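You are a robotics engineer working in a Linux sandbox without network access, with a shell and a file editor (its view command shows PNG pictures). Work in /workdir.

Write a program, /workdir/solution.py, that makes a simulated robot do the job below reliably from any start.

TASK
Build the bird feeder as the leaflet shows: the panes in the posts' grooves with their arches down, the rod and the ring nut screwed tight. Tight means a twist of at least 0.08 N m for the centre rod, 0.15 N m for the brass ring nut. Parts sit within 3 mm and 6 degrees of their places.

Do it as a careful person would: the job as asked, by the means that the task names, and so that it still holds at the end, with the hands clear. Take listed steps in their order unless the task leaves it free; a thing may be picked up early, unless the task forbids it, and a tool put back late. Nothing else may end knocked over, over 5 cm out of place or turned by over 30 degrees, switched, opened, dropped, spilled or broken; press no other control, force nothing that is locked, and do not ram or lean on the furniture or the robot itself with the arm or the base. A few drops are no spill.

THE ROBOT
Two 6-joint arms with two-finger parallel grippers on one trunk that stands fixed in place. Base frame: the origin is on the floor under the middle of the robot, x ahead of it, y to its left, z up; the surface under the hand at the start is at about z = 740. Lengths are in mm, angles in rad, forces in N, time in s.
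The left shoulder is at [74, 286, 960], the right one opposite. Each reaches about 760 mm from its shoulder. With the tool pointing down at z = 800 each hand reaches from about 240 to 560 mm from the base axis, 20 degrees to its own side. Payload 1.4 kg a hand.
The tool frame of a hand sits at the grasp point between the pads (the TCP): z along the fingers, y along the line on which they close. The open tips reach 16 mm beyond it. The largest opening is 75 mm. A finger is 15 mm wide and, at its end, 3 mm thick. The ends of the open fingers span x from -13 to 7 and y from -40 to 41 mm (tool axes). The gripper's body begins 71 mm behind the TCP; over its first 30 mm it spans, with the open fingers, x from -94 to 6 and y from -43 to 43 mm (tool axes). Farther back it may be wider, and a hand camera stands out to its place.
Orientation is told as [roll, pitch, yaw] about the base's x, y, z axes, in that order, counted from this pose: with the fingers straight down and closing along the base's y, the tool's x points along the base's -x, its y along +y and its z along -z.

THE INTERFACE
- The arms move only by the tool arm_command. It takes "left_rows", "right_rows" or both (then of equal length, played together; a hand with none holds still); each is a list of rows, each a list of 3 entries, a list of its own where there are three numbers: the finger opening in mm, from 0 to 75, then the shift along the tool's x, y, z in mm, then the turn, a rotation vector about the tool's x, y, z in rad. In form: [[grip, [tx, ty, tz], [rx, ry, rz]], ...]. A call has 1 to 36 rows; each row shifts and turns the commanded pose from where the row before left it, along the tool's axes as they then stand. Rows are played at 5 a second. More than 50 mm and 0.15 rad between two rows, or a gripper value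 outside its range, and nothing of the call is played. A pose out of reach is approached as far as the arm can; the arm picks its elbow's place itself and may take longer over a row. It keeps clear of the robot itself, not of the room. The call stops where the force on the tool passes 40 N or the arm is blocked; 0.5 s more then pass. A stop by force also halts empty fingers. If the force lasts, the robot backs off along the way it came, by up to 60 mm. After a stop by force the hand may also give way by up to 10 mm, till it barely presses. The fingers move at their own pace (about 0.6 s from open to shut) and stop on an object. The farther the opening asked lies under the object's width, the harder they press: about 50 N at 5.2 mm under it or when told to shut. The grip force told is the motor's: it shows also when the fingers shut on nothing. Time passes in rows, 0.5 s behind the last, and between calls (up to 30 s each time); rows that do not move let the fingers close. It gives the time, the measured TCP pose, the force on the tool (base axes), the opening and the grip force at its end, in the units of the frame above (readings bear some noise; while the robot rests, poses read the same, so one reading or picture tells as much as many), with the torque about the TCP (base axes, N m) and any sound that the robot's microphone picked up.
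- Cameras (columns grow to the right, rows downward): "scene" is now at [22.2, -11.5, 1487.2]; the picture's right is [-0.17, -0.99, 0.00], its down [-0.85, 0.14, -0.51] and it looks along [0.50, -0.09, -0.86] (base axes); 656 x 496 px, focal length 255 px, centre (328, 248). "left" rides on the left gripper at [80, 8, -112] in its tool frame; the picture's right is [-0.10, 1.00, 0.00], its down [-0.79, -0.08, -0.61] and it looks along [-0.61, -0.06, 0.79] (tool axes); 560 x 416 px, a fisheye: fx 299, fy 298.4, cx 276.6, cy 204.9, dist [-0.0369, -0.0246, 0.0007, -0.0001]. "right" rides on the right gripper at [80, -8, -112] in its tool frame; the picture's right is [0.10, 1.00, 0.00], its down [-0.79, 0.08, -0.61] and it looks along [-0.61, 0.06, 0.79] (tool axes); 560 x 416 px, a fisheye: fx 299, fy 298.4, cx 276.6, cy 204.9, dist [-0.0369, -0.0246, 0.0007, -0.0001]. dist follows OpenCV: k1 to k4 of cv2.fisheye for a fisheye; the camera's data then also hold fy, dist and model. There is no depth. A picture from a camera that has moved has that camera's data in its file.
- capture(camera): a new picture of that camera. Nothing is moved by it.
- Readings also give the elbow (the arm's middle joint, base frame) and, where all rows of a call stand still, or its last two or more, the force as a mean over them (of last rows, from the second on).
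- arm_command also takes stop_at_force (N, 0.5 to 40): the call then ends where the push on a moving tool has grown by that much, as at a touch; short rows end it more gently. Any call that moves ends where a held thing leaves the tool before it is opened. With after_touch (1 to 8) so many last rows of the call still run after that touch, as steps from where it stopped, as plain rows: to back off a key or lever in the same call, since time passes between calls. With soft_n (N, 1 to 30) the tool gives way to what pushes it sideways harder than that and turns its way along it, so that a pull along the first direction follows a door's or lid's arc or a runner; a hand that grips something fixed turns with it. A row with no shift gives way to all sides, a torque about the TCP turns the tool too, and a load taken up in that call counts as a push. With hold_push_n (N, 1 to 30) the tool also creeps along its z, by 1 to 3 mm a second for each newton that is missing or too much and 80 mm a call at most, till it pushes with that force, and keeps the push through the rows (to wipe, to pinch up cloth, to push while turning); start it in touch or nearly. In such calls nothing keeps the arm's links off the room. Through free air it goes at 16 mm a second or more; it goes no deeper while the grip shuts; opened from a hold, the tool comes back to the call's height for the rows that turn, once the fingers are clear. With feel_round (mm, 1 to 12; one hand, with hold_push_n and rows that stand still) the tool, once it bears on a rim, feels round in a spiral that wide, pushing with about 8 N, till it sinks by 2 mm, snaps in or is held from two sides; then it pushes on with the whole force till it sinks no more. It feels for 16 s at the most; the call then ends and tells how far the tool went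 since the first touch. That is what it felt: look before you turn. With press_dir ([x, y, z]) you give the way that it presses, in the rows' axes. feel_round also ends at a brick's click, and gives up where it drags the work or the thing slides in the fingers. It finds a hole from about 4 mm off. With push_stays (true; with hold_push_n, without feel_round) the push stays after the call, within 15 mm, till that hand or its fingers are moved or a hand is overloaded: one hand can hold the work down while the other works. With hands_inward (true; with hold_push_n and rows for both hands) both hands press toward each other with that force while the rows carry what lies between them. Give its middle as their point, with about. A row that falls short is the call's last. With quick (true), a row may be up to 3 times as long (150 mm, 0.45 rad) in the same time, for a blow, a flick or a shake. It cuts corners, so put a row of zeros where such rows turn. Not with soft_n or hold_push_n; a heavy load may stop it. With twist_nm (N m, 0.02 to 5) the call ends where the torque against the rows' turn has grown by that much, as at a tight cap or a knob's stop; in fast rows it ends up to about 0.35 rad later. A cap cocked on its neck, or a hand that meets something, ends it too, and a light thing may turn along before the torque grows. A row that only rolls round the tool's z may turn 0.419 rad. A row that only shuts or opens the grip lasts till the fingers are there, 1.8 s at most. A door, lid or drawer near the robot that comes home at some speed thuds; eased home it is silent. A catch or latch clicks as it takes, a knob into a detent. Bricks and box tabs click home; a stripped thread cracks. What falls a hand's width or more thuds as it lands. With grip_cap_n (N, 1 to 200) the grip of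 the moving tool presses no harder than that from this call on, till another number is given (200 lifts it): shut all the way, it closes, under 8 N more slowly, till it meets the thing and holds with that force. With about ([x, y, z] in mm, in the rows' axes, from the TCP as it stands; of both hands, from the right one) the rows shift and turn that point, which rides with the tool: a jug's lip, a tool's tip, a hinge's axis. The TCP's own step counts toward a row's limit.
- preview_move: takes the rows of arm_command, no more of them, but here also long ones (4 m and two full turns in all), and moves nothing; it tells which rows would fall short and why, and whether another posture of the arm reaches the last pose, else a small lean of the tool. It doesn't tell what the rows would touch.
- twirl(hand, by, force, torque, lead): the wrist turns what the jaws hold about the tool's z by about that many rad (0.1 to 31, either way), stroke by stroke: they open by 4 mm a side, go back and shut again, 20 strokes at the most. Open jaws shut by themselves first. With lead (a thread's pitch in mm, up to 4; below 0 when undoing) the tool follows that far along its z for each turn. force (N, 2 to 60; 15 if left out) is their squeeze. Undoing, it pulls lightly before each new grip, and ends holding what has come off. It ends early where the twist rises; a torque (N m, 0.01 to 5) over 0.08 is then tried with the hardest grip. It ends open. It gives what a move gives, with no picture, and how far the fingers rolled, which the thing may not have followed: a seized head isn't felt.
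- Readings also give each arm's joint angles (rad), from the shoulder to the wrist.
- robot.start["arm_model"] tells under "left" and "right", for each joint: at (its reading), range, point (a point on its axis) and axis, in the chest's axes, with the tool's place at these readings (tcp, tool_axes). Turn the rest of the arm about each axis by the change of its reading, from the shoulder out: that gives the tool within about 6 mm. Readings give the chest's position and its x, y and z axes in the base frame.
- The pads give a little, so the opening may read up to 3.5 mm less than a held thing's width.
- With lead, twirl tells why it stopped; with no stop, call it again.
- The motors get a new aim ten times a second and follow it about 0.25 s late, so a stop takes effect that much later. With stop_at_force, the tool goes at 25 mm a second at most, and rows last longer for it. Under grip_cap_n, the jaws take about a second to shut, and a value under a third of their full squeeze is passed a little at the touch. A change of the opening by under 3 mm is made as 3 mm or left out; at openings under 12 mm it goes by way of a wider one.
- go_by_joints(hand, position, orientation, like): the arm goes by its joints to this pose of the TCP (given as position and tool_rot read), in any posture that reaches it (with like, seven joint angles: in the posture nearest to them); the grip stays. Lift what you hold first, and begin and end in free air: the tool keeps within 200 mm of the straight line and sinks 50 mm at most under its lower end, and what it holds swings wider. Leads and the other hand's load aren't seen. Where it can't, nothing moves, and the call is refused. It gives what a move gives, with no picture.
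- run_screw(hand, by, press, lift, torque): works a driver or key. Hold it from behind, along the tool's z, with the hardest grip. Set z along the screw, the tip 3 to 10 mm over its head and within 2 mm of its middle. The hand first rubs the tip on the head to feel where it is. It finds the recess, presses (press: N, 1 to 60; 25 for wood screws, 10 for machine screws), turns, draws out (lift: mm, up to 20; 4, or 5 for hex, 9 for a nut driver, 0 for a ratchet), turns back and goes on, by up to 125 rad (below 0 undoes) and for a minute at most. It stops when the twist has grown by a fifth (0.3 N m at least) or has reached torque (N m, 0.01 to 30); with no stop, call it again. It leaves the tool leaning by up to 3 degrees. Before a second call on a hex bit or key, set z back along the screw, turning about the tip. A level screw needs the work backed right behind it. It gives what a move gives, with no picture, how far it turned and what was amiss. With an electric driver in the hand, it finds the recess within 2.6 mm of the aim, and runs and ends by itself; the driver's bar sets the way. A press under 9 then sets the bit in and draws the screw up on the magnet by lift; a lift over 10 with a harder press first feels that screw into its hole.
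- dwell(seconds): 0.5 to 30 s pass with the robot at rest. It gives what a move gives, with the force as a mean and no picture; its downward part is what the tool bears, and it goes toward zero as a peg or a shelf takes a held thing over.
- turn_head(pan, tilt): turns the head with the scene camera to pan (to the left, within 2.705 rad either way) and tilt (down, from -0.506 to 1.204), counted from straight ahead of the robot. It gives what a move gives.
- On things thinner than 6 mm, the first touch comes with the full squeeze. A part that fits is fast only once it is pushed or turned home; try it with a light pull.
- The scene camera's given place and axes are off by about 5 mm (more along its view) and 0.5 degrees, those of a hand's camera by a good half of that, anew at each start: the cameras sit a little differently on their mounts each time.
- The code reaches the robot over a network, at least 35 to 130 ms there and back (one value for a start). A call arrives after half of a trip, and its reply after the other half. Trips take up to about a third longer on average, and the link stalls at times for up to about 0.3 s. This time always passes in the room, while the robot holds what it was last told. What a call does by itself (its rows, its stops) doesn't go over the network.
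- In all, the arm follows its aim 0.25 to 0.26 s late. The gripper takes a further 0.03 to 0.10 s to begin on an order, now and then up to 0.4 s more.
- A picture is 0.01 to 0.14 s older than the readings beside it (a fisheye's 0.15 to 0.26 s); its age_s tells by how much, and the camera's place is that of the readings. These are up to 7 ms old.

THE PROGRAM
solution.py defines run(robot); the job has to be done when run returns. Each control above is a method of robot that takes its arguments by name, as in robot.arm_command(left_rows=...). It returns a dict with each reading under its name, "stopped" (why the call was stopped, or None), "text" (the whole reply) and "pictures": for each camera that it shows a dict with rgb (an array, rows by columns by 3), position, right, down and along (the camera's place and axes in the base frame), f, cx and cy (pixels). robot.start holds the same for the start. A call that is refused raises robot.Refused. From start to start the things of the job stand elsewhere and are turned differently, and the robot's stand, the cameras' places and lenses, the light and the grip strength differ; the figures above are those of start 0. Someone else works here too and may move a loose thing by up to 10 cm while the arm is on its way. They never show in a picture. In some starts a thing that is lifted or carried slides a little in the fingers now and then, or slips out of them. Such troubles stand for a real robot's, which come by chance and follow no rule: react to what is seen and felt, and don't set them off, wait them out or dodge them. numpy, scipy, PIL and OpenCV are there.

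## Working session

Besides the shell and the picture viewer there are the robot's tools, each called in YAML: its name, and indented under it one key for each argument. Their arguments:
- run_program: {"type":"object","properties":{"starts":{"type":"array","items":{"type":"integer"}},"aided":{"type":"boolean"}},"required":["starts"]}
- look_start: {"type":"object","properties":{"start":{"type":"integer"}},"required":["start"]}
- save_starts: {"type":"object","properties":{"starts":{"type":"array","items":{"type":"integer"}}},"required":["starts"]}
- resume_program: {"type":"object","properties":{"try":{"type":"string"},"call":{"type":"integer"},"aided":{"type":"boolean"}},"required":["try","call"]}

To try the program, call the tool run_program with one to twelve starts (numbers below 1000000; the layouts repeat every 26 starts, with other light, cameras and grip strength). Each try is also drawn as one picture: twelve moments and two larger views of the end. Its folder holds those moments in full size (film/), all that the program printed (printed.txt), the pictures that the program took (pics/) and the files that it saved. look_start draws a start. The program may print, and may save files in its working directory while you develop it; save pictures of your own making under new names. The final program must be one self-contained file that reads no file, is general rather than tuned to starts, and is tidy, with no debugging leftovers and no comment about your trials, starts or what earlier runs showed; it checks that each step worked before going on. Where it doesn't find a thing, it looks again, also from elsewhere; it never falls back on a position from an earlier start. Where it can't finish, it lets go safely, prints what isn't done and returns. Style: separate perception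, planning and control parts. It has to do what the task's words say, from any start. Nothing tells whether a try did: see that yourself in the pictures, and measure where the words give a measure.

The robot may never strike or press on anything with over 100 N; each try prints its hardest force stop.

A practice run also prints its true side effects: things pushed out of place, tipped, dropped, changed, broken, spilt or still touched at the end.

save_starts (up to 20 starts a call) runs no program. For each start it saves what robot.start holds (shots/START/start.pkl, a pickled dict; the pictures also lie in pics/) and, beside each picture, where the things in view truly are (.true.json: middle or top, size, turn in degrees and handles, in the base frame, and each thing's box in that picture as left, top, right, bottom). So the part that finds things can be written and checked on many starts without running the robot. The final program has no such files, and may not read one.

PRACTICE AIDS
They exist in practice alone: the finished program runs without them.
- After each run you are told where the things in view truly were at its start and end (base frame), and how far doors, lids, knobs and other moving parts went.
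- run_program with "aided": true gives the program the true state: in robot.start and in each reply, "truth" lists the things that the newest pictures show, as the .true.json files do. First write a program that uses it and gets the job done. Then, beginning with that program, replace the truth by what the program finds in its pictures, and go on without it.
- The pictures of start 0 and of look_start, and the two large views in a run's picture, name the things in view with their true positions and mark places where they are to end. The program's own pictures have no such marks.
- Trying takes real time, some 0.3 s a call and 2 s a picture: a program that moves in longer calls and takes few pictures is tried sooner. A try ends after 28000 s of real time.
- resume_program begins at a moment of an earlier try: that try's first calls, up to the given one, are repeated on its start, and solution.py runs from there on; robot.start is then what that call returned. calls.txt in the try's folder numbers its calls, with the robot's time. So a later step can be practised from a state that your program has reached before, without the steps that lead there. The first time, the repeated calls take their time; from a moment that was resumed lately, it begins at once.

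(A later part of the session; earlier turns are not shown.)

```bash
cd /workdir && ls -la . src tmp runs && wc -l src/* tmp/*.py
```

```text
.:
total 44
drwxr-xr-x  8 agent agent 4096 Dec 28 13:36 .
drwxr-xr-x 22 root  root  4096 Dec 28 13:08 ..
drwxr-xr-x  2 agent agent 4096 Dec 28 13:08 pics
drwxr-xr-x 11 agent agent 4096 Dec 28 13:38 runs
drwxr-xr-x 22 agent agent 4096 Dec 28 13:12 shots
-rw-r--r--  1 agent agent 7797 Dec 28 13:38 solution.py
drwxr-xr-x  2 agent agent 4096 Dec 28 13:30 src
drwxr-xr-x  3 agent agent 4096 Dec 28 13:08 start0
drwxr-xr-x  2 agent agent 4096 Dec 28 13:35 tmp

runs:
total 44
drwxr-xr-x 11 agent agent 4096 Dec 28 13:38 .
drwxr-xr-x  8 agent agent 4096 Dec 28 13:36 ..
drwxr-xr-x  3 agent agent 4096 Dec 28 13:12 002_start1
drwxr-xr-x  4 agent agent 4096 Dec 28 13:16 003_start1
drwxr-xr-x  4 agent agent 4096 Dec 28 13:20 004_start1
drwxr-xr-x  4 agent agent 4096 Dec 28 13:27 005_start13
drwxr-xr-x  4 agent agent 4096 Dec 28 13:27 005_start17
drwxr-xr-x  4 agent agent 4096 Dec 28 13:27 005_start9
drwxr-xr-x  4 agent agent 4096 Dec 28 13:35 006_start1
drwxr-xr-x  4 agent agent 4096 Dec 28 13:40 007_start1
drwxr-xr-x  4 agent agent 4096 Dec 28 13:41 007_start18

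src:
total 32
drwxr-xr-x 2 agent agent  4096 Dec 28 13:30 .
drwxr-xr-x 8 agent agent  4096 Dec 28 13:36 ..
-rw-r--r-- 1 agent agent  2702 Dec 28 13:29 a_geom.py
-rw-r--r-- 1 agent agent  6294 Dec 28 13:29 b_shape.py
-rw-r--r-- 1 agent agent 11990 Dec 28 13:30 d_vision.py

tmp:
total 14268
drwxr-xr-x 2 agent agent    4096 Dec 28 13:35 .
drwxr-xr-x 8 agent agent    4096 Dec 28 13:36 ..
-rw-r--r-- 1 agent agent   20986 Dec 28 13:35 _all.py
-rw-r--r-- 1 agent agent 1661790 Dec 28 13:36 a.png
-rw-r--r-- 1 agent agent    1171 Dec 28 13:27 an1.py
-rw-r--r-- 1 agent agent     609 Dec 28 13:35 an10.py
-rw-r--r-- 1 agent agent     314 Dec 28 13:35 an11.py
-rw-r--r-- 1 agent agent     768 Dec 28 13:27 an2.py
-rw-r--r-- 1 agent agent     285 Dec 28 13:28 an3.py
-rw-r--r-- 1 agent agent     847 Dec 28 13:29 an4.py
-rw-r--r-- 1 agent agent    1909 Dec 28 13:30 an5.py
-rw-r--r-- 1 agent agent    2089 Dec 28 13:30 an6.py
-rw-r--r-- 1 agent agent    2879 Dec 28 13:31 an7.py
-rw-r--r-- 1 agent agent    1702 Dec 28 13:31 an8.py
-rw-r--r-- 1 agent agent    3088 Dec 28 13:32 an9.py
-rw-r--r-- 1 agent agent 1934855 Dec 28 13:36 b.png
-rw-r--r-- 1 agent agent    2497 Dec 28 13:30 ba.py
-rw-r--r-- 1 agent agent 2160836 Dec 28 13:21 c.png
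-rw-r--r-- 1 agent agent  446936 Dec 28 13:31 cal1.pkl
-rw-r--r-- 1 agent agent    1686 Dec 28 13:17 cam.py
-rw-r--r-- 1 agent agent  757842 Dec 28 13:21 d.png
-rw-r--r-- 1 agent agent    5177 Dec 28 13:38 exlib.py
-rw-r--r-- 1 agent agent    1188 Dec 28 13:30 lib.py
-rw-r--r-- 1 agent agent     577 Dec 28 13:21 mont.py
-rw-r--r-- 1 agent agent     366 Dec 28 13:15 sheet.py
-rw-r--r-- 1 agent agent 2207288 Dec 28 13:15 sheet0.png
-rw-r--r-- 1 agent agent 2251957 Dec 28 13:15 sheet12.png
-rw-r--r-- 1 agent agent  786685 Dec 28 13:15 sheet18.png
-rw-r--r-- 1 agent agent 2275380 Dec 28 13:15 sheet6.png
  110 src/a_geom.py
  123 src/b_shape.py
  252 src/d_vision.py
  485 tmp/_all.py
   18 tmp/an1.py
   10 tmp/an10.py
    5 tmp/an11.py
   12 tmp/an2.py
    6 tmp/an3.py
   12 tmp/an4.py
   33 tmp/an5.py
   32 tmp/an6.py
   46 tmp/an7.py
   22 tmp/an8.py
   47 tmp/an9.py
   45 tmp/ba.py
   30 tmp/cam.py
   88 tmp/exlib.py
   20 tmp/lib.py
   12 tmp/mont.py
    7 tmp/sheet.py
 1415 total
```

```bash
cd /workdir && cat src/a_geom.py src/b_shape.py src/d_vision.py
```

```text
"""Builds the bird feeder with two arms, guided by the hand cameras.

The file has five parts: geometry, the shapes of the things, perception, planning, and control with the job's steps.
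Lengths are in mm, angles in rad; a pose is a 4 x 4 matrix.
"""
import itertools
import math

import cv2
import numpy as np
from scipy.spatial import ConvexHull

cv2.setNumThreads(1)

# ======================================================================================================================
# Geometry
# ======================================================================================================================

X, Y, Z = np.eye(3)
PI = math.pi
TOOL_DOWN = np.diag([-1.0, 1.0, -1.0])


def vec(*values):
    return np.array(values, float)


def norm(v):
    return float(np.linalg.norm(v))


def unit(v):
    v = np.asarray(v, float)
    return v / (np.linalg.norm(v, axis=-1, keepdims=True) + 1e-12)


def cross(a, b):
    a, b = np.asarray(a), np.asarray(b)
    return np.stack([a[..., 1] * b[..., 2] - a[..., 2] * b[..., 1], a[..., 2] * b[..., 0] - a[..., 0] * b[..., 2],
                     a[..., 0] * b[..., 1] - a[..., 1] * b[..., 0]], -1)


def wrap(angle, period=2 * PI):
    return (angle + period / 2) % period - period / 2


def rot(v):
    """The rotation matrix of a rotation vector."""
    return cv2.Rodrigues(np.asarray(v, float))[0]


def rotvec(r):
    """The rotation vector of a rotation matrix."""
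    w = vec(r[2, 1] - r[1, 2], r[0, 2] - r[2, 0], r[1, 0] - r[0, 1]) / 2
    s, c = norm(w), (r[0, 0] + r[1, 1] + r[2, 2] - 1) / 2
    if c < -0.99:
        return cv2.Rodrigues(np.ascontiguousarray(r[:3, :3]))[0].ravel()
    return w * math.atan2(s, c) / s if s > 1e-9 else w


def pose(p=(0, 0, 0), r=None):
    t = np.eye(4)
    t[:3, 3] = p
    if r is not None:
        t[:3, :3] = r
    return t


def shift(x, y, z):
    return pose((x, y, z))


def turn(v):
    return pose(r=rot(v))


def flat(x, y, z, yaw):
    return pose((x, y, z), rot(Z * yaw))


def yaw_of(t):
    return math.atan2(t[1, 0], t[0, 0])


def inv(t):
    return pose(-t[:3, :3].T @ t[:3, 3], t[:3, :3].T)


def carry(t, points):
    return np.asarray(points, float) @ t[:3, :3].T + t[:3, 3]


def step(v):
    """The pose of a shift v[:3] and a rotation vector v[3:]."""
    return pose(v[:3], rot(v[3:]))


def offset(a, b):
    """The step that leads from pose a to pose b, in a's axes."""
    d = inv(a) @ b
    return np.r_[d[:3, 3], rotvec(d)]


def angle_between(a, b):
    return math.atan2(norm(cross(a, b)), float(np.dot(a, b)))


def rotation_onto(a, b):
    """The least rotation that takes direction a to direction b."""
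    return rot(unit(cross(a, b)) * angle_between(a, b))


# ======================================================================================================================
# Shapes
# ======================================================================================================================

LIT, SKIN, ANY = range(3)


class Shape:
    """A thing's convex solids (for hiding and for collisions) and the edges by which it is found in pictures.

    A LIT edge borders a face that is brighter than what lies beyond it, a SKIN edge is an outline that has the
    thing's colour on its inner side, and an ANY edge is an outline of any contrast.
    """

    def __init__(self, colour):
        self.colour = colour
        self.solids, self.rounds, self._edges = [], [], []
        self.edges = None

    def solid(self, corners):
        corners = np.asarray(corners, float)
        planes = np.unique(ConvexHull(corners).equations.round(5), axis=0)
        self.solids.append((planes, corners))

    def line(self, a, b, face, other, kind, pitch=4.0):
        """An edge from a to b between a face and another, both given by their normals."""
        a, b = np.asarray(a, float), np.asarray(b, float)
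        n = max(2, round(norm(b - a) / pitch))
        margin = min(0.3, 1.5 / norm(b - a))
        for s in np.linspace(margin, 1 - margin, n):
            self._edges.append(np.r_[a + s * (b - a), unit(b - a), unit(face), unit(other), kind])

    def square(self, x, y, z, half_x, half_y, hole=False, pitch=4.0):
        """The LIT border of a level face, or of a hole in it."""
        for d, e, half, length in ((X, Y, half_x, half_y), (Y, X, half_y, half_x)):
            for s in (-1, 1):
                middle = vec(x, y, z) + s * half * d
                self.line(middle - length * e, middle + length * e, Z, -s * d if hole else s * d, LIT, pitch)

    def circle(self, t, radius, face, slope, kind, hole=False):
        """A circle round the z of pose t, between a face that looks along face * z and a wall that rises by slope."""
        for a in np.linspace(0, 2 * PI, int(np.clip(radius * 2.2, 12, 48)), endpoint=False):
            out = t[:3, :3] @ vec(math.cos(a), math.sin(a), 0)
            wall = unit((-out if hole else out) + slope * t[:3, 2])
            self._edges.append(np.r_[t[:3, 3] + radius * out, cross(t[:3, 2], out), face * t[:3, 2], wall, kind])

    def box(self, low, high, kind=None, pitch=4.0):
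        ends = np.array([low, high], float)
        self.solid(list(itertools.product(*ends.T)))
        if kind is None:
            return
        for i, j, k in ((0, 1, 2), (1, 2, 0), (2, 0, 1)):
            for sj, sk in itertools.product((0, 1), (0, 1)):
                a, b = ends.copy()
                a[j] = b[j] = ends[sj, j]
                a[k] = b[k] = ends[sk, k]
                self.line(a, b, np.eye(3)[j] * (2 * sj - 1), np.eye(3)[k] * (2 * sk - 1), kind, pitch)

    def cone(self, t, z0, r0, z1, r1, kind=SKIN, ends=(True, True)):
        """A cylinder or a frustum round the z of pose t."""
        a = np.linspace(0, 2 * PI, 12, endpoint=False)
        self.solid(carry(t, np.vstack([np.c_[r * np.cos(a), r * np.sin(a), np.full(12, z)]
                                       for z, r in ((z0, r0), (z1, r1))])))
        if kind is None:
            return
        self.rounds.append((t, z0, r0, z1, r1, kind))
        for shown, z, r, face in zip(ends, (z0, z1), (r0, r1), (-1, 1)):
            if shown:
                self.circle(t @ shift(0, 0, z), r, face, (r0 - r1) / (z1 - z0), kind)

    def done(self):
        self.edges = np.array(self._edges).reshape(-1, 13)
        corners = np.vstack([c for _, c in self.solids])
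        self.middle = (corners.min(0) + corners.max(0)) / 2
        self.radius = float(np.linalg.norm(corners - self.middle, axis=1).max())
        most = max(len(p) for p, _ in self.solids)
        self.planes = np.array([np.vstack([p] + [p[:1]] * (most - len(p))) for p, _ in self.solids])
        self.corners = corners
        return self

    def outline(self, eye):
        """The edges that face an eye: their points, directions along and outward, and kinds."""
        e = self.edges
        sight = unit(eye - e[:, :3])
        face, other = (e[:, 6:9] * sight).sum(1), (e[:, 9:12] * sight).sum(1)
        lit = e[:, 12] == LIT
        shown = np.where(lit, face > 0.2, face * other < 0)
        outward = np.where(lit[:, None], e[:, 9:12] - e[:, 6:9] * (e[:, 6:9] * e[:, 9:12]).sum(1, keepdims=True),
                           e[:, 6:9] + e[:, 9:12])
        rows = [np.c_[e[:, :6], outward, e[:, 12]][shown]]
        for t, z0, r0, z1, r1, kind in self.rounds:
            x, y, z = carry(inv(t), eye)
            cosine = (r0 + (r1 - r0) * (z - z0) / (z1 - z0)) / (math.hypot(x, y) + 1e-9)
            if abs(cosine) > 0.97:
                continue
            length = math.hypot(z1 - z0, r1 - r0)
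            margin = min(0.3, 1.5 / length)
            s = np.linspace(margin, 1 - margin, max(2, round(length / 3)))[:, None]
            for side in (-1, 1):
                a = math.atan2(y, x) + side * math.acos(cosine)
                out = vec(math.cos(a), math.sin(a), 0)
                p0, p1 = carry(t, [out * r0 + Z * z0, out * r1 + Z * z1])
                rest = np.r_[unit(p1 - p0), t[:3, :3] @ (out + Z * (r0 - r1) / (z1 - z0)), kind]
                rows.append(np.c_[p0 + s * (p1 - p0), np.tile(rest, (len(s), 1))])
        rows = np.vstack(rows)
        return rows[:, :3], rows[:, 3:6], unit(rows[:, 6:9]), rows[:, 9].astype(int)

    def hides(self, eye, points, swell=0.0):
        """Which points the solids hide from an eye (all in the shape's frame)."""
        normals, offsets = self.planes[..., :3], self.planes[..., 3]
        start = (normals @ eye + offsets - swell)[..., None]
        slope = normals @ (points - eye).T
        with np.errstate(divide="ignore", invalid="ignore"):
            s = -start / slope
        enter = np.where(slope < 0, s, -np.inf).max(1)
        leave = np.where(slope >= 0, s, np.inf).min(1)
        return ((enter < leave) & (enter < 1) & (leave > 0)).any(0)

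    def distance(self, points):
        """A lower bound of each point's distance from the solids (in the shape's frame)."""
        return (self.planes[..., :3] @ points.T + self.planes[..., 3:]).max(1).min(0)


# ======================================================================================================================
# Perception: pictures, edges and the fitting of poses
# ======================================================================================================================

class Node:
    """A pose that hangs on a parent's; with a shape it is a thing that can be seen and hit."""

    def __init__(self, t, parent=None, shape=None, name=""):
        self.t, self.parent, self.shape, self.name = t, parent, shape, name

    def world(self):
        return self.t if self.parent is None else self.parent.world() @ self.t

    def hangs_on(self, other):
        return self is other or (self.parent is not None and self.parent.hangs_on(other))

    def move_to(self, parent):
        self.t = self.world() if parent is None else inv(parent.world()) @ self.world()
        self.parent = parent


class View:
    """One picture and the camera's node (x right, y down, z along)."""

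    def __init__(self, picture, node):
        self.node = node
        self.rgb = picture["rgb"].astype(np.float32)
        self.focal = vec(picture["f"], picture.get("fy", picture["f"]))
        self.centre = vec(picture["cx"], picture["cy"])
        self.dist = np.array(picture["dist"], float) if picture.get("model") == "fisheye" else None
        self.size = np.array(self.rgb.shape[1::-1])

    def _stretch(self, angle):
        a2, k = angle * angle, self.dist
        return 1 + a2 * (k[0] + a2 * (k[1] + a2 * (k[2] + a2 * k[3])))

    def pixels(self, c):
        """Where points, given in the camera's axes, show."""
        if self.dist is None:
            return c[..., :2] / np.maximum(c[..., 2:], 1e-3) * self.focal + self.centre
        r = np.hypot(c[..., :1], c[..., 1:2]) + 1e-9
        angle = np.minimum(np.arctan2(r, c[..., 2:]), 1.4)
        return c[..., :2] * (angle * self._stretch(angle) / r) * self.focal + self.centre

    def project(self, points):
        return self.pixels(carry(inv(self.node.world()), points))

    def rays(self, pixels):
        xy = (np.asarray(pixels, float) - self.centre) / self.focal
        depth = np.ones_like(xy[..., :1])
        if self.dist is not None:
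            r = np.linalg.norm(xy, axis=-1, keepdims=True) + 1e-9
            angle = r
            for _ in range(10):
                angle = r / self._stretch(angle)
            xy, depth = xy * np.sin(angle) / r, np.cos(angle)
        return unit(np.concatenate([xy, depth], -1)) @ self.node.world()[:3, :3].T

    def eye(self):
        return self.node.world()[:3, 3]

    def on_level(self, pixels, z):
        rays, eye = self.rays(pixels), self.eye()
        return eye + rays * (z - eye[2]) / np.minimum(rays[..., 2:], -1e-3)

    def inside(self, pixels, margin=4):
        within = ((pixels > margin) & (pixels < self.size - 1 - margin)).all(-1)
        if self.dist is not None:
            within &= np.linalg.norm((pixels - self.centre) / self.focal, axis=-1) < 0.9
        return within

    def sample(self, pixels):
        return cv2.remap(self.rgb, pixels.astype(np.float32), None, cv2.INTER_LINEAR, borderMode=cv2.BORDER_REPLICATE)


def likeness(rgb, colour):
    """A value that is higher on a thing of this colour than on what may lie behind it."""
    r, g, b = np.moveaxis(np.log(rgb + 12.0), -1, 0)
    if colour == "wood":
        return r - b
    if colour == "red":
        return 2 * (r - g)
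    if colour == "green":
        return 2 * g - r - b - np.abs(r - b) * 0.5
    if colour == "glass":
        return 2 * (g - r) - 2 * np.maximum(b - g, 0)
    if colour == "yellow":
        return (r + g) / 2 - b
    if colour == "blue":
        return b - r
    return -(r + g + b) / 3


class Trace:
    """The visible edge points of one thing in one view, and the edges that the picture has near them."""

    def __init__(self, view, thing, others):
        self.view, self.thing = view, thing
        t, eye = thing.world(), view.eye()
        points, along, outward, kind = thing.shape.outline(carry(inv(t), eye))
        world = carry(t, points)
        pixels = view.project(world)
        tangent = view.project(world + along @ t[:3, :3].T) - pixels
        out = view.project(world + outward @ t[:3, :3].T) - pixels
        normal = unit(tangent[:, ::-1] * (1, -1))
        normal *= np.where((normal * out).sum(1) < 0, -1, 1)[:, None]
        scale = view.focal[0] / np.linalg.norm(world - eye, axis=1)
        keep = view.inside(pixels) & (np.linalg.norm(tangent, axis=1) > 0.25 * scale)
        lifted = world + unit(eye - world) * 1.2 + outward @ t[:3, :3].T * 0.3
        for other in others:
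            back = inv(other.world())
            if keep.any() and in_front(other.shape, carry(back, eye), carry(back, lifted[keep])):
                swell = 0.0 if other is thing else 1.0
                keep[keep] = ~other.shape.hides(carry(back, eye), carry(back, lifted[keep]), swell)
        self.points, self.kind, self.normal, self.pixels = points[keep], kind[keep], normal[keep], pixels[keep]
        self.found, self.strength = self.pixels.copy(), np.zeros(len(self.points))

    def responses(self, reach):
        """How much each place on each point's normal, in half pixels, looks like that point's edge."""
        s = np.arange(-2 * reach - 6, 2 * reach + 7) / 2
        rgb = self.view.sample(self.pixels[:, None] + s[None, :, None] * self.normal[:, None])
        change = rgb[:, 4:-8] - rgb[:, 8:-4]
        contrast = np.sqrt((change ** 2).mean(2))
        like = likeness(rgb, self.thing.shape.colour)
        agrees = np.clip((like[:, 2:-10] - like[:, 10:-2]) / 0.2, 0, 1)
        lit = change[..., 0] if self.thing.shape.colour == "wood" else change.mean(2)
        kind = self.kind[:, None]
        slope = np.where(kind == LIT, np.maximum(lit, 0), contrast)
        return s[6:-6], slope, slope / (slope + 15) * np.where(kind == SKIN, agrees, 1)

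    def search(self, reach):
        if not len(self.points):
            return
        s, slope, score = self.responses(reach)
        peak = (slope[:, 1:-1] >= slope[:, :-2]) & (slope[:, 1:-1] > slope[:, 2:]) & (slope[:, 1:-1] > 5)
        score = score[:, 1:-1] * peak
        best = (score * np.exp(-0.7 * (s[1:-1] / reach) ** 2)).argmax(1)
        rows = np.arange(len(best))
        a, b, c = (slope[rows, best + k] for k in range(3))
        at = s[best + 1] + np.clip(0.25 * (a - c) / np.minimum(a - 2 * b + c, -1e-6), -0.25, 0.25)
        self.found = self.pixels + at[:, None] * self.normal
        self.strength = np.where(score[rows, best] > 0.2, score[rows, best], 0)

    def misfit(self):
        now = self.view.project(carry(self.thing.world(), self.points))
        return ((self.found - now) * self.normal).sum(1)

    def share(self, tolerance=1.0):
        """The share of the visible edge points that have an edge at their place."""
        return float(((np.abs(self.misfit()) < tolerance) & (self.strength > 0)).sum()) / max(len(self.points), 1)

    def gradient(self):
        """The world points and how their misfit falls as they move."""
        world = carry(self.thing.world(), self.points)
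        moved = self.view.project(world[:, None] + np.vstack([np.zeros(3), 0.1 * np.eye(3)]))
        return world, ((moved[:, 1:] - moved[:, :1]) * self.normal[:, None]).sum(2) / 0.1


def in_front(shape, eye, points):
    """Whether a shape's bounding ball meets any line of sight."""
    sight = points - eye
    s = np.clip(sight @ (shape.middle - eye) / (sight ** 2).sum(1), 0, 1)
    return bool((np.linalg.norm(eye + s[:, None] * sight - shape.middle, axis=1) < shape.radius + 2).any())


class Belief:
    """What is known of a node's pose beforehand: its present value, with a spread along and round its own axes."""

    def __init__(self, node, spread):
        self.node, self.mean = node, node.t.copy()
        spread = np.asarray(spread, float)
        self.weight = np.diag(spread ** -2.0) if spread.ndim == 1 else np.linalg.inv(spread)
        self.covariance = np.linalg.inv(self.weight)


def adjust(traces, beliefs, tolerance, rounds=3):
    """Moves the believed nodes till the edge points lie on the edges found; gives the pictures' weight matrix."""
    n = 6 * len(beliefs)
    for _ in range(rounds):
        seen, pull = np.zeros((n, n)), np.zeros(n)
        for trace in traces:
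            if not len(trace.points):
                continue
            misfit, (world, gradient) = trace.misfit(), trace.gradient()
            weight = trace.strength * np.maximum(1 - (misfit / tolerance) ** 2, 0) ** 2 / max(0.3 * tolerance, 0.5) ** 2
            jacobian = np.zeros((len(misfit), n))
            for i, belief in enumerate(beliefs):
                sign = int(trace.thing.hangs_on(belief.node)) - int(trace.view.node.hangs_on(belief.node))
                if sign:
                    t = belief.node.world()
                    jacobian[:, 6 * i:6 * i + 3] = sign * gradient @ t[:3, :3]
                    jacobian[:, 6 * i + 3:6 * i + 6] = sign * cross(world - t[:3, 3], gradient) @ t[:3, :3]
            seen += jacobian.T @ (jacobian * weight[:, None])
            pull += jacobian.T @ (weight * misfit)
        total = seen.copy()
        for i, belief in enumerate(beliefs):
            part = slice(6 * i, 6 * i + 6)
            total[part, part] += belief.weight
            pull[part] -= belief.weight @ offset(belief.mean, belief.node.t)
        covariance = np.linalg.inv(total)
        for i, belief in enumerate(beliefs):
            part = slice(6 * i, 6 * i + 6)
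            belief.node.t = belief.node.t @ step((covariance @ pull)[part])
            belief.covariance = covariance[part, part]
    return seen


def fit(pairs, beliefs, others, reaches=(6, 4, 2)):
    """Fits the believed nodes to the (view, thing) pairs, searching ever nearer; gives the traces and their weight."""
    for reach in reaches:
        traces = [Trace(view, thing, others) for view, thing in pairs]
        for trace in traces:
            trace.search(reach)
        adjust(traces, beliefs, 1.2 * reach, 2)
        seen = adjust(traces, beliefs, max(0.6 * reach, 1.3), 2)
    return traces, seen


def best_slide(traces, reach, turns=(0.0,)):
    """The slide and turn in the picture that lay the traces best on edges: (score, slide, turn, pivot)."""
    traces = [trace for trace in traces if len(trace.points)]
    pixels = np.vstack([trace.pixels for trace in traces])
    normal = np.vstack([trace.normal for trace in traces])
    pivot = pixels.mean(0)
    lever = ((pixels - pivot)[:, ::-1] * (-1, 1) * normal).sum(1)
    wide = int(1.42 * reach + np.abs(lever).max() * max(turns) + 2)
    score = np.vstack([trace.responses(wide)[2] for trace in traces]).astype(np.float32)
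    score = cv2.blur(cv2.dilate(score, np.ones((1, 3), np.uint8)), (5, 1))
    slides = np.array(list(itertools.product(np.arange(-reach, reach + 0.1, max(1.0, reach / 14)), repeat=2)))
    rows = np.arange(0, len(pixels), len(pixels) // 300 + 1)
    best = (-1.0, None, 0.0, pivot)
    for angle in turns:
        at = np.rint(2 * (slides @ normal[rows].T + angle * lever[rows] + wide)).astype(int)
        total = score[rows, at].mean(1) * (1 - 0.1 * (slides ** 2).sum(1) / reach ** 2)
        if total.max() > best[0]:
            best = (float(total.max()), slides[total.argmax()], angle, pivot)
    return best


def slide_into_place(view, things, beliefs, others, reach, turns=(0.0,)):
    """A first, coarse fit: moves the believed nodes so that the things slide onto the edges that suit them best."""
    traces = [Trace(view, thing, others) for thing in things]
    if sum(len(trace.points) for trace in traces) < 8:
        return 0.0
    score, slide, angle, pivot = best_slide(traces, reach, turns)
    for trace in traces:
        trace.found = trace.pixels + slide + angle * (trace.pixels - pivot)[:, ::-1] * (-1, 1)
        trace.strength[:] = 100.0
    adjust(traces, beliefs, 4.0 * reach + 20)
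    return score
```

```bash
cd /workdir && cat tmp/lib.py tmp/ba.py tmp/exlib.py tmp/an9.py
```

```text
import glob,pickle,sys,time
_src=''.join(open(f).read() for f in sorted(glob.glob('/workdir/src/[a-z]_*.py')))
open('/workdir/tmp/_all.py','w').write(_src)
from _all import *
np.set_printoptions(precision=3,suppress=True,linewidth=200)
def campose(P): 
    M=np.stack([P['right'],P['down'],P['along']],1); u,_,vt=np.linalg.svd(M); return pose(P['position'],u@vt)
def draw(view,traces,scale=2,crop=None,flip=True):
    im=cv2.resize(view.rgb.astype(np.uint8)[:,:,::-1],None,fx=scale,fy=scale,interpolation=cv2.INTER_CUBIC)
    for tr in traces:
        if not len(tr.points): continue
        now=view.project(carry(tr.thing.world(),tr.points)); ok=(np.abs(tr.misfit())<1)&(tr.strength>0)
        for u,o in zip(now,ok): cv2.circle(im,tuple(np.rint(((u+.5)*scale-.5)*16).astype(int)),14,(0,255,0) if o else (0,0,255),-1,cv2.LINE_AA,4)
    if flip: im=im[::-1,::-1]
    if crop: im=im[int(crop[1]*scale):int(crop[3]*scale),int(crop[0]*scale):int(crop[2]*scale)]
    return np.ascontiguousarray(im)
def grid(ims,cols,out):
    ims=list(ims)
    while len(ims)%cols: ims.append(np.zeros_like(ims[0]))
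    cv2.imwrite(out,np.vstack([np.hstack(ims[i:i+cols]) for i in range(0,len(ims),cols)]))
from lib import *
from scipy.spatial import cKDTree
from scipy.spatial.transform import Rotation as Rot
def toolpose(r,h): return pose(r[h+'_position'],Rot.from_euler('xyz',r[h+'_tool_rot']).as_matrix()@TOOL_DOWN)
def ba_step(traces,beliefs,builder,p,sd,things,tol=1.5,p0=None):
    """joint step on shape parameters (dict) and beliefs; things: nodes whose shape is builder(p)"""
    keys=[k for k in p if sd.get(k,0)>0]; m=len(keys); n=m+6*len(beliefs)
    sh=[builder({**p,k:p[k]+0.003}) for k in keys]
    H=np.zeros((n,n)); g=np.zeros(n); res=[]
    for tr in traces:
        if not len(tr.points): continue
        mis=tr.misfit(); world,grad=tr.gradient(); w=tr.strength*np.maximum(1-(mis/tol)**2,0)**2/0.25
        J=np.zeros((len(mis),n)); res.append(mis[w>0])
        if any(tr.thing is t for t in things):
            T=tr.thing.world(); eye=carry(inv(T),tr.view.eye())
            for i,s in enumerate(sh):
                Q=s.outline(eye)[0]; d,idx=cKDTree(Q).query(tr.points); dd=np.where((d<0.02)[:,None],Q[idx]-tr.points,0)/0.003
                J[:,i]=((dd@T[:3,:3].T)*grad).sum(1)
        for i,b in enumerate(beliefs):
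            sign=int(tr.thing.hangs_on(b.node))-int(tr.view.node.hangs_on(b.node))
            if sign:
                t=b.node.world(); J[:,m+6*i:m+6*i+3]=sign*grad@t[:3,:3]; J[:,m+6*i+3:m+6*i+6]=sign*cross(world-t[:3,3],grad)@t[:3,:3]
        c=np.nonzero(np.abs(J).sum(0))[0]; Jc=J[:,c]
        H[np.ix_(c,c)]+=Jc.T@(Jc*w[:,None]); g[c]+=Jc.T@(w*mis)
    for i,k in enumerate(keys):
        H[i,i]+=sd[k]**-2
        if p0: g[i]-=(p[k]-p0[k])*sd[k]**-2
    for i,b in enumerate(beliefs):
        s=slice(m+6*i,m+6*i+6); H[s,s]+=b.weight; g[s]-=b.weight@offset(b.mean,b.node.t)
    C=np.linalg.inv(H); d=C@g
    for i,k in enumerate(keys): p[k]+=d[i]
    for i,b in enumerate(beliefs): b.node.t=b.node.t@step(d[m+6*i:m+6*i+6])
    S=builder(p)
    for t in things: t.shape=S
    return {k:(round(p[k],2),round(np.sqrt(C[i,i]),2)) for i,k in enumerate(keys)},np.concatenate(res).std()
def bundle(pairs,beliefs,builder,p,sd,things,others,reaches=(4,3,3,2,2,2)):
    p0=dict(p)
    for r in reaches:
        traces=[Trace(v,t,others(v)) for v,t in pairs]
        for tr in traces: tr.search(r)
        out=ba_step(traces,beliefs,builder,p,sd,things,max(1.3,r*0.9),p0)
    print(', '.join(f'{k}={v[0]}±{v[1]}' for k,v in out[0].items()),'rms %.2f'%out[1])
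    traces=[Trace(v,t,others(v)) for v,t in pairs]
    for tr in traces: tr.search(2)
    return traces
import numpy as np, cv2, pickle, json
from scipy.spatial.transform import Rotation as Rot
R0=np.diag([-1.,1,-1])
def rpy2R(r): return Rot.from_euler('xyz',r).as_matrix()@R0
def R2rpy(R): return Rot.from_matrix(R@R0.T).as_euler('xyz')
class H:
    def __init__(s,robot):
        s.r=robot; s.last=robot.start; s.g={'left':75,'right':75}; s.n=0
        s.cmd={h:s.pose(h) for h in ('left','right')}
    def pose(s,h): return np.array(s.last[h+'_position'],float), rpy2R(s.last[h+'_tool_rot'])
    def rows(s,h,p,R,step=45,ang=0.14):
        p0,Ra=s.cmd[h]; p=np.array(p,float)
        rv=Rot.from_matrix(Ra.T@R).as_rotvec()
        n=int(max(1,np.ceil(np.linalg.norm(p-p0)/step),np.ceil(np.linalg.norm(rv)/ang)))
        out=[];Rc=Ra
        for i in range(n):
            out.append([s.g[h],list(map(float,Rc.T@(p-p0)/n)),list(map(float,rv/n))]); Rc=Rc@Rot.from_rotvec(rv/n).as_matrix()
        return out
    def go(s,h,p,R,step=45,show=True,**kw):
        rows=s.rows(h,p,R,step)
        for i in range(0,len(rows),36):
            s.last=s.r.arm_command(**{h+'_rows':rows[i:i+36]},**kw)
        s.cmd[h]=(np.array(p,float),R)
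        q,Q=s.pose(h)
        if show: print(h,'cmd',np.round(p,1),'err',np.round(q-p,1),np.round(np.degrees(Rot.from_matrix(Q@R.T).as_rotvec()),2),'F',s.last[h+'_force'],s.last['stopped'],list(s.last['pictures']))
    def snap(s,c,name):
        r=s.r.capture(camera=c); P=r['pictures'][c]
        pickle.dump({k:v for k,v in r.items()},open(name+'.pkl','wb'))
        cv2.imwrite(name+'.png',P['rgb'][:,:,::-1]); return r
class Kin:
    def __init__(s,start,h):
        m=start['arm_model'][h]; k=[i for i,r in enumerate(m['range']) if r[1]>r[0]]; s.k=k
        c=np.array(start['chest position'],float)
        s.at=np.array(m['at'])[k]; s.rng=np.array(m['range'])[k]; s.pt=np.array(m['point'])[k]+c
        s.ax=np.array(m['axis'])[k]; s.ax/=np.linalg.norm(s.ax,axis=1)[:,None]
        s.tcp=np.array(m['tcp'])+c; s.R=Rot.from_matrix(np.array(m['tool_axes']).T).as_matrix()
    def fk(s,q):
        R=np.eye(3);t=np.zeros(3);P=[];A=[]
        for i in range(6):
            P.append(R@s.pt[i]+t);A.append(R@s.ax[i])
            Ri=cv2.Rodrigues(s.ax[i]*(q[i]-s.at[i]))[0]; t=t+R@(s.pt[i]-Ri@s.pt[i]); R=R@Ri
        p=R@s.tcp+t; P=np.array(P);A=np.array(A)
        return p,R@s.R,np.vstack([np.cross(A,p-P).T,A.T]),P
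    def ik(s,p,R,q0=None):
        q=(s.at if q0 is None else q0).copy()
        for it in range(80):
            pp,RR,J,_=s.fk(q); e=np.r_[p-pp,200*Rot.from_matrix(R@RR.T).as_rotvec()]; J[3:]*=200
            if np.linalg.norm(e)<0.05: break
            d=np.linalg.solve(J.T@J+25*np.eye(6),J.T@e); d*=min(1,0.4/abs(d).max())
            q=np.clip(q+d,s.rng[:,0],s.rng[:,1])
        return q,np.linalg.norm(e)
class J:
    """joint-space driver"""
    def __init__(s,robot):
        s.r=robot; s.last=robot.start; s.g={'left':75,'right':75}
        s.K={a:Kin(robot.start,a) for a in ('left','right')}
        s.q={a:s.K[a].at.copy() for a in s.K}; s.log=[]
    def read(s,h): return np.array(s.last[h+'_joint angles'])[s.K[h].k]
    def rows(s,h,q1,speed=1.0):
        K=s.K[h]; q0=s.q[h]; n=1
        while True:
            T=[K.fk(q0+(q1-q0)*i/n)[:2] for i in range(n+1)]
            out=[[s.g[h],(A[1].T@(B[0]-A[0])).tolist(),Rot.from_matrix(A[1].T@B[1]).as_rotvec().tolist()] for A,B in zip(T,T[1:])]
            if max(max(np.linalg.norm(r[1])/48,np.linalg.norm(r[2])/0.145) for r in out)<=speed: return out
            n+=1
    def goq(s,h,q1,speed=1.0,still=0,tag='',**kw):
        rows=s.rows(h,q1,speed)+[[s.g[h],[0,0,0],[0,0,0]]]*still
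        for i in range(0,len(rows),36):
            s.last=s.r.arm_command(**{h+'_rows':rows[i:i+36]},**kw)
        s.q[h]=np.array(q1)
        if 'reach' in s.last['text'] or s.last['stopped']: print('NOTE',s.last['stopped'],[l for l in s.last['text'].split('\n') if 'reach' in l])
        s.log.append(dict(kind='move',tag=tag,hand=h,cmd=np.array(q1),r={k:v for k,v in s.last.items() if k not in('pictures','truth')}))
    def go(s,h,p,R,**kw):
        q,e=s.K[h].ik(np.array(p,float),R,s.q[h])
        if e>1: print('unreachable',np.round(p),e); return False
        s.goq(h,q,**kw); return True
    def snap(s,c,tag=''):
        r=s.r.capture(camera=c); P=r['pictures'][c]
        s.log.append(dict(kind='pic',tag=tag,hand=c,pic=P,cmd={k:v.copy() for k,v in s.q.items()},r={k:v for k,v in s.last.items() if k not in('pictures','truth')})); return P
    def save(s):
        pickle.dump(dict(start=s.r.start,log=s.log),open('log.pkl','wb'))
CAM={'left':np.array([80,8,-112.]),'right':np.array([80,-8,-112.])}
def play(j,h,qs,tag='',**kw):
    K=j.K[h]; T=[K.fk(q)[:2] for q in [j.q[h]]+list(qs)]
    rows=[[j.g[h],(A[1].T@(B[0]-A[0])).tolist(),Rot.from_matrix(A[1].T@B[1]).as_rotvec().tolist()] for A,B in zip(T,T[1:])]
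    j.last=j.r.arm_command(**{h+'_rows':rows},**kw); j.q[h]=np.array(qs[-1])
    if 'reach' in j.last['text'] or j.last['stopped']: print('NOTE',j.last['stopped'],[l for l in j.last['text'].split('\n') if 'reach' in l])
    j.log.append(dict(kind='move',tag=tag,hand=h,cmd=j.q[h].copy(),r={k:v for k,v in j.last.items() if k not in('pictures','truth')}))
from lib import *
from exlib import Kin
from scipy.optimize import least_squares
out=pickle.load(open('cal1.pkl','rb'))
def taus(K,q):
    p,R,J,P=K.fk(q)
    masses=[((P[1]+P[2])/2,1.2,1),((P[2]+P[3])/2,1.0,2),(P[4],.4,3),(P[5],.4,4),(p+R@[-40,0,-90],.7,5)]
    return np.array([sum(m*9.81*np.cross(c-P[i],[0,0,-1])@J[3:,i]/1000 for c,m,l in masses if l>=i) for i in range(6)])
# params: 0-5 off, 6-11 sag, 12-17 dir, 18-23 play, 24-29 gain, 30-35 mount, 36-71 link
def fk(K,o,x):
    q=o['q'][K.k]-K.at+x[:6]+x[6:12]*o['tau']+x[12:18]*o['dir']+x[18:24]*np.tanh(o['tau']/.1)+x[24:30]*(o['q'][K.k]-[0,.5,1.3,1,1.57,0])
    T=np.eye(4);cols=np.zeros((6,72));fr=[]
    for i in range(6):
        A=T@pose(K.pt[i])@step(x[36+6*i:42+6*i]); fr.append(A); T=A@turn(K.ax[i]*q[i])@pose(-K.pt[i])
    T=T@pose(K.tcp,K.R); c=np.array([80,0,-112.]); M=T@pose(c)@step(x[30:36]); T=M@pose(-c); p=T[:3,3]
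    def six(A): return np.vstack([np.c_[A[:3,:3],cross(A[:3,:3].T,p-A[:3,3]).T],np.c_[np.zeros((3,3)),A[:3,:3]]])
    for i,A in enumerate(fr):
        cols[:,36+6*i:42+6*i]=six(A); j=cols[:,39+6*i:42+6*i]@K.ax[i]
        cols[:,i]=j; cols[:,6+i]=j*o['tau'][i]; cols[:,12+i]=j*o['dir'][i]; cols[:,18+i]=j*np.tanh(o['tau'][i]/.1); cols[:,24+i]=j*(o['q'][K.k]-[0,.5,1.3,1,1.57,0])[i]
    cols[:,30:36]=six(M)
    return T,cols
sets=[]
for st,D in out.items():
    for h in ('left','right'):
        K=Kin(D['start'],h); O=[o for o in D['obs'] if o['hand']==h]; mv=[m for m in D['moves'] if m['hand']==h]
        for o in O:
            i=[k for k,m in enumerate(mv) if np.allclose(m['cmd'],o['cmd'])][0]; o['dir']=np.sign(mv[i]['cmd']-mv[i-1]['cmd']); o['tau']=taus(K,o['q'][K.k])
        sets.append((K,O))
def run(show=False,dz=9,sag=.003,dr=.001,play=.001,gain=.005,lt=1.,lr=.003,bt=2.,br=.01,wp=.35,wr=.0015):
    sd=np.r_[[.035]*6,[sag]*6,[dr]*6,[play]*6,[gain]*6,[2]*3,[.004]*3,[bt]*3,[br]*3,np.tile([lt]*3+[lr]*3,5)]+1e-7
    W=np.array([1/wp]*3+[1/wr]*3); ev=0;res=[]
    for K,O in sets:
        x=np.zeros(72)
        for it in range(4):
            A=[];b=[]
            for o in O:
                T,c=fk(K,o,x); A.append(c); b.append(np.r_[o['true'][:3,3]+[0,0,dz]-T[:3,3],rotvec(o['true'][:3,:3]@T[:3,:3].T)])
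            A=np.array(A);b=np.array(b);Aw=(A*W[:,None]).reshape(-1,72); H=Aw.T@Aw+np.diag(sd**-2)
            x+=np.linalg.solve(H,Aw.T@(b*W).ravel()-x/sd**2)
        res.append(b); ev+=((b*W)**2).sum()+((x/sd)**2).sum()+np.linalg.slogdet(H*np.outer(sd,sd))[1]-2*len(O)*np.log(W).sum()
        if show: print('off',x[:6]*1e3,'sag',x[6:12]*1e3,'dir',x[12:18]*1e3,'\n  play',x[18:24]*1e3,'mount',x[30:33],x[33:36]*1e3,'base',x[36:39],x[39:42]*1e3)
    r=np.vstack(res); return round(ev),r[:,:3].std(0).round(2),np.degrees(r[:,3:].std(0)).round(3)
if __name__=='__main__':
  np.set_printoptions(precision=1)
  print(run(True)); np.set_printoptions(precision=3)
  for k,vs in dict(dz=(3,5,7,11),sag=(0,.001,.01),dr=(0,.002),play=(0,.003),gain=(0,.015),lt=(0,.5,2),lr=(0,.008),bt=(.7,4),br=(.003,.02),wp=(.25,.5),wr=(.001,.002)).items():
    for v in vs: print(k,v,run(**{k:v}))
```

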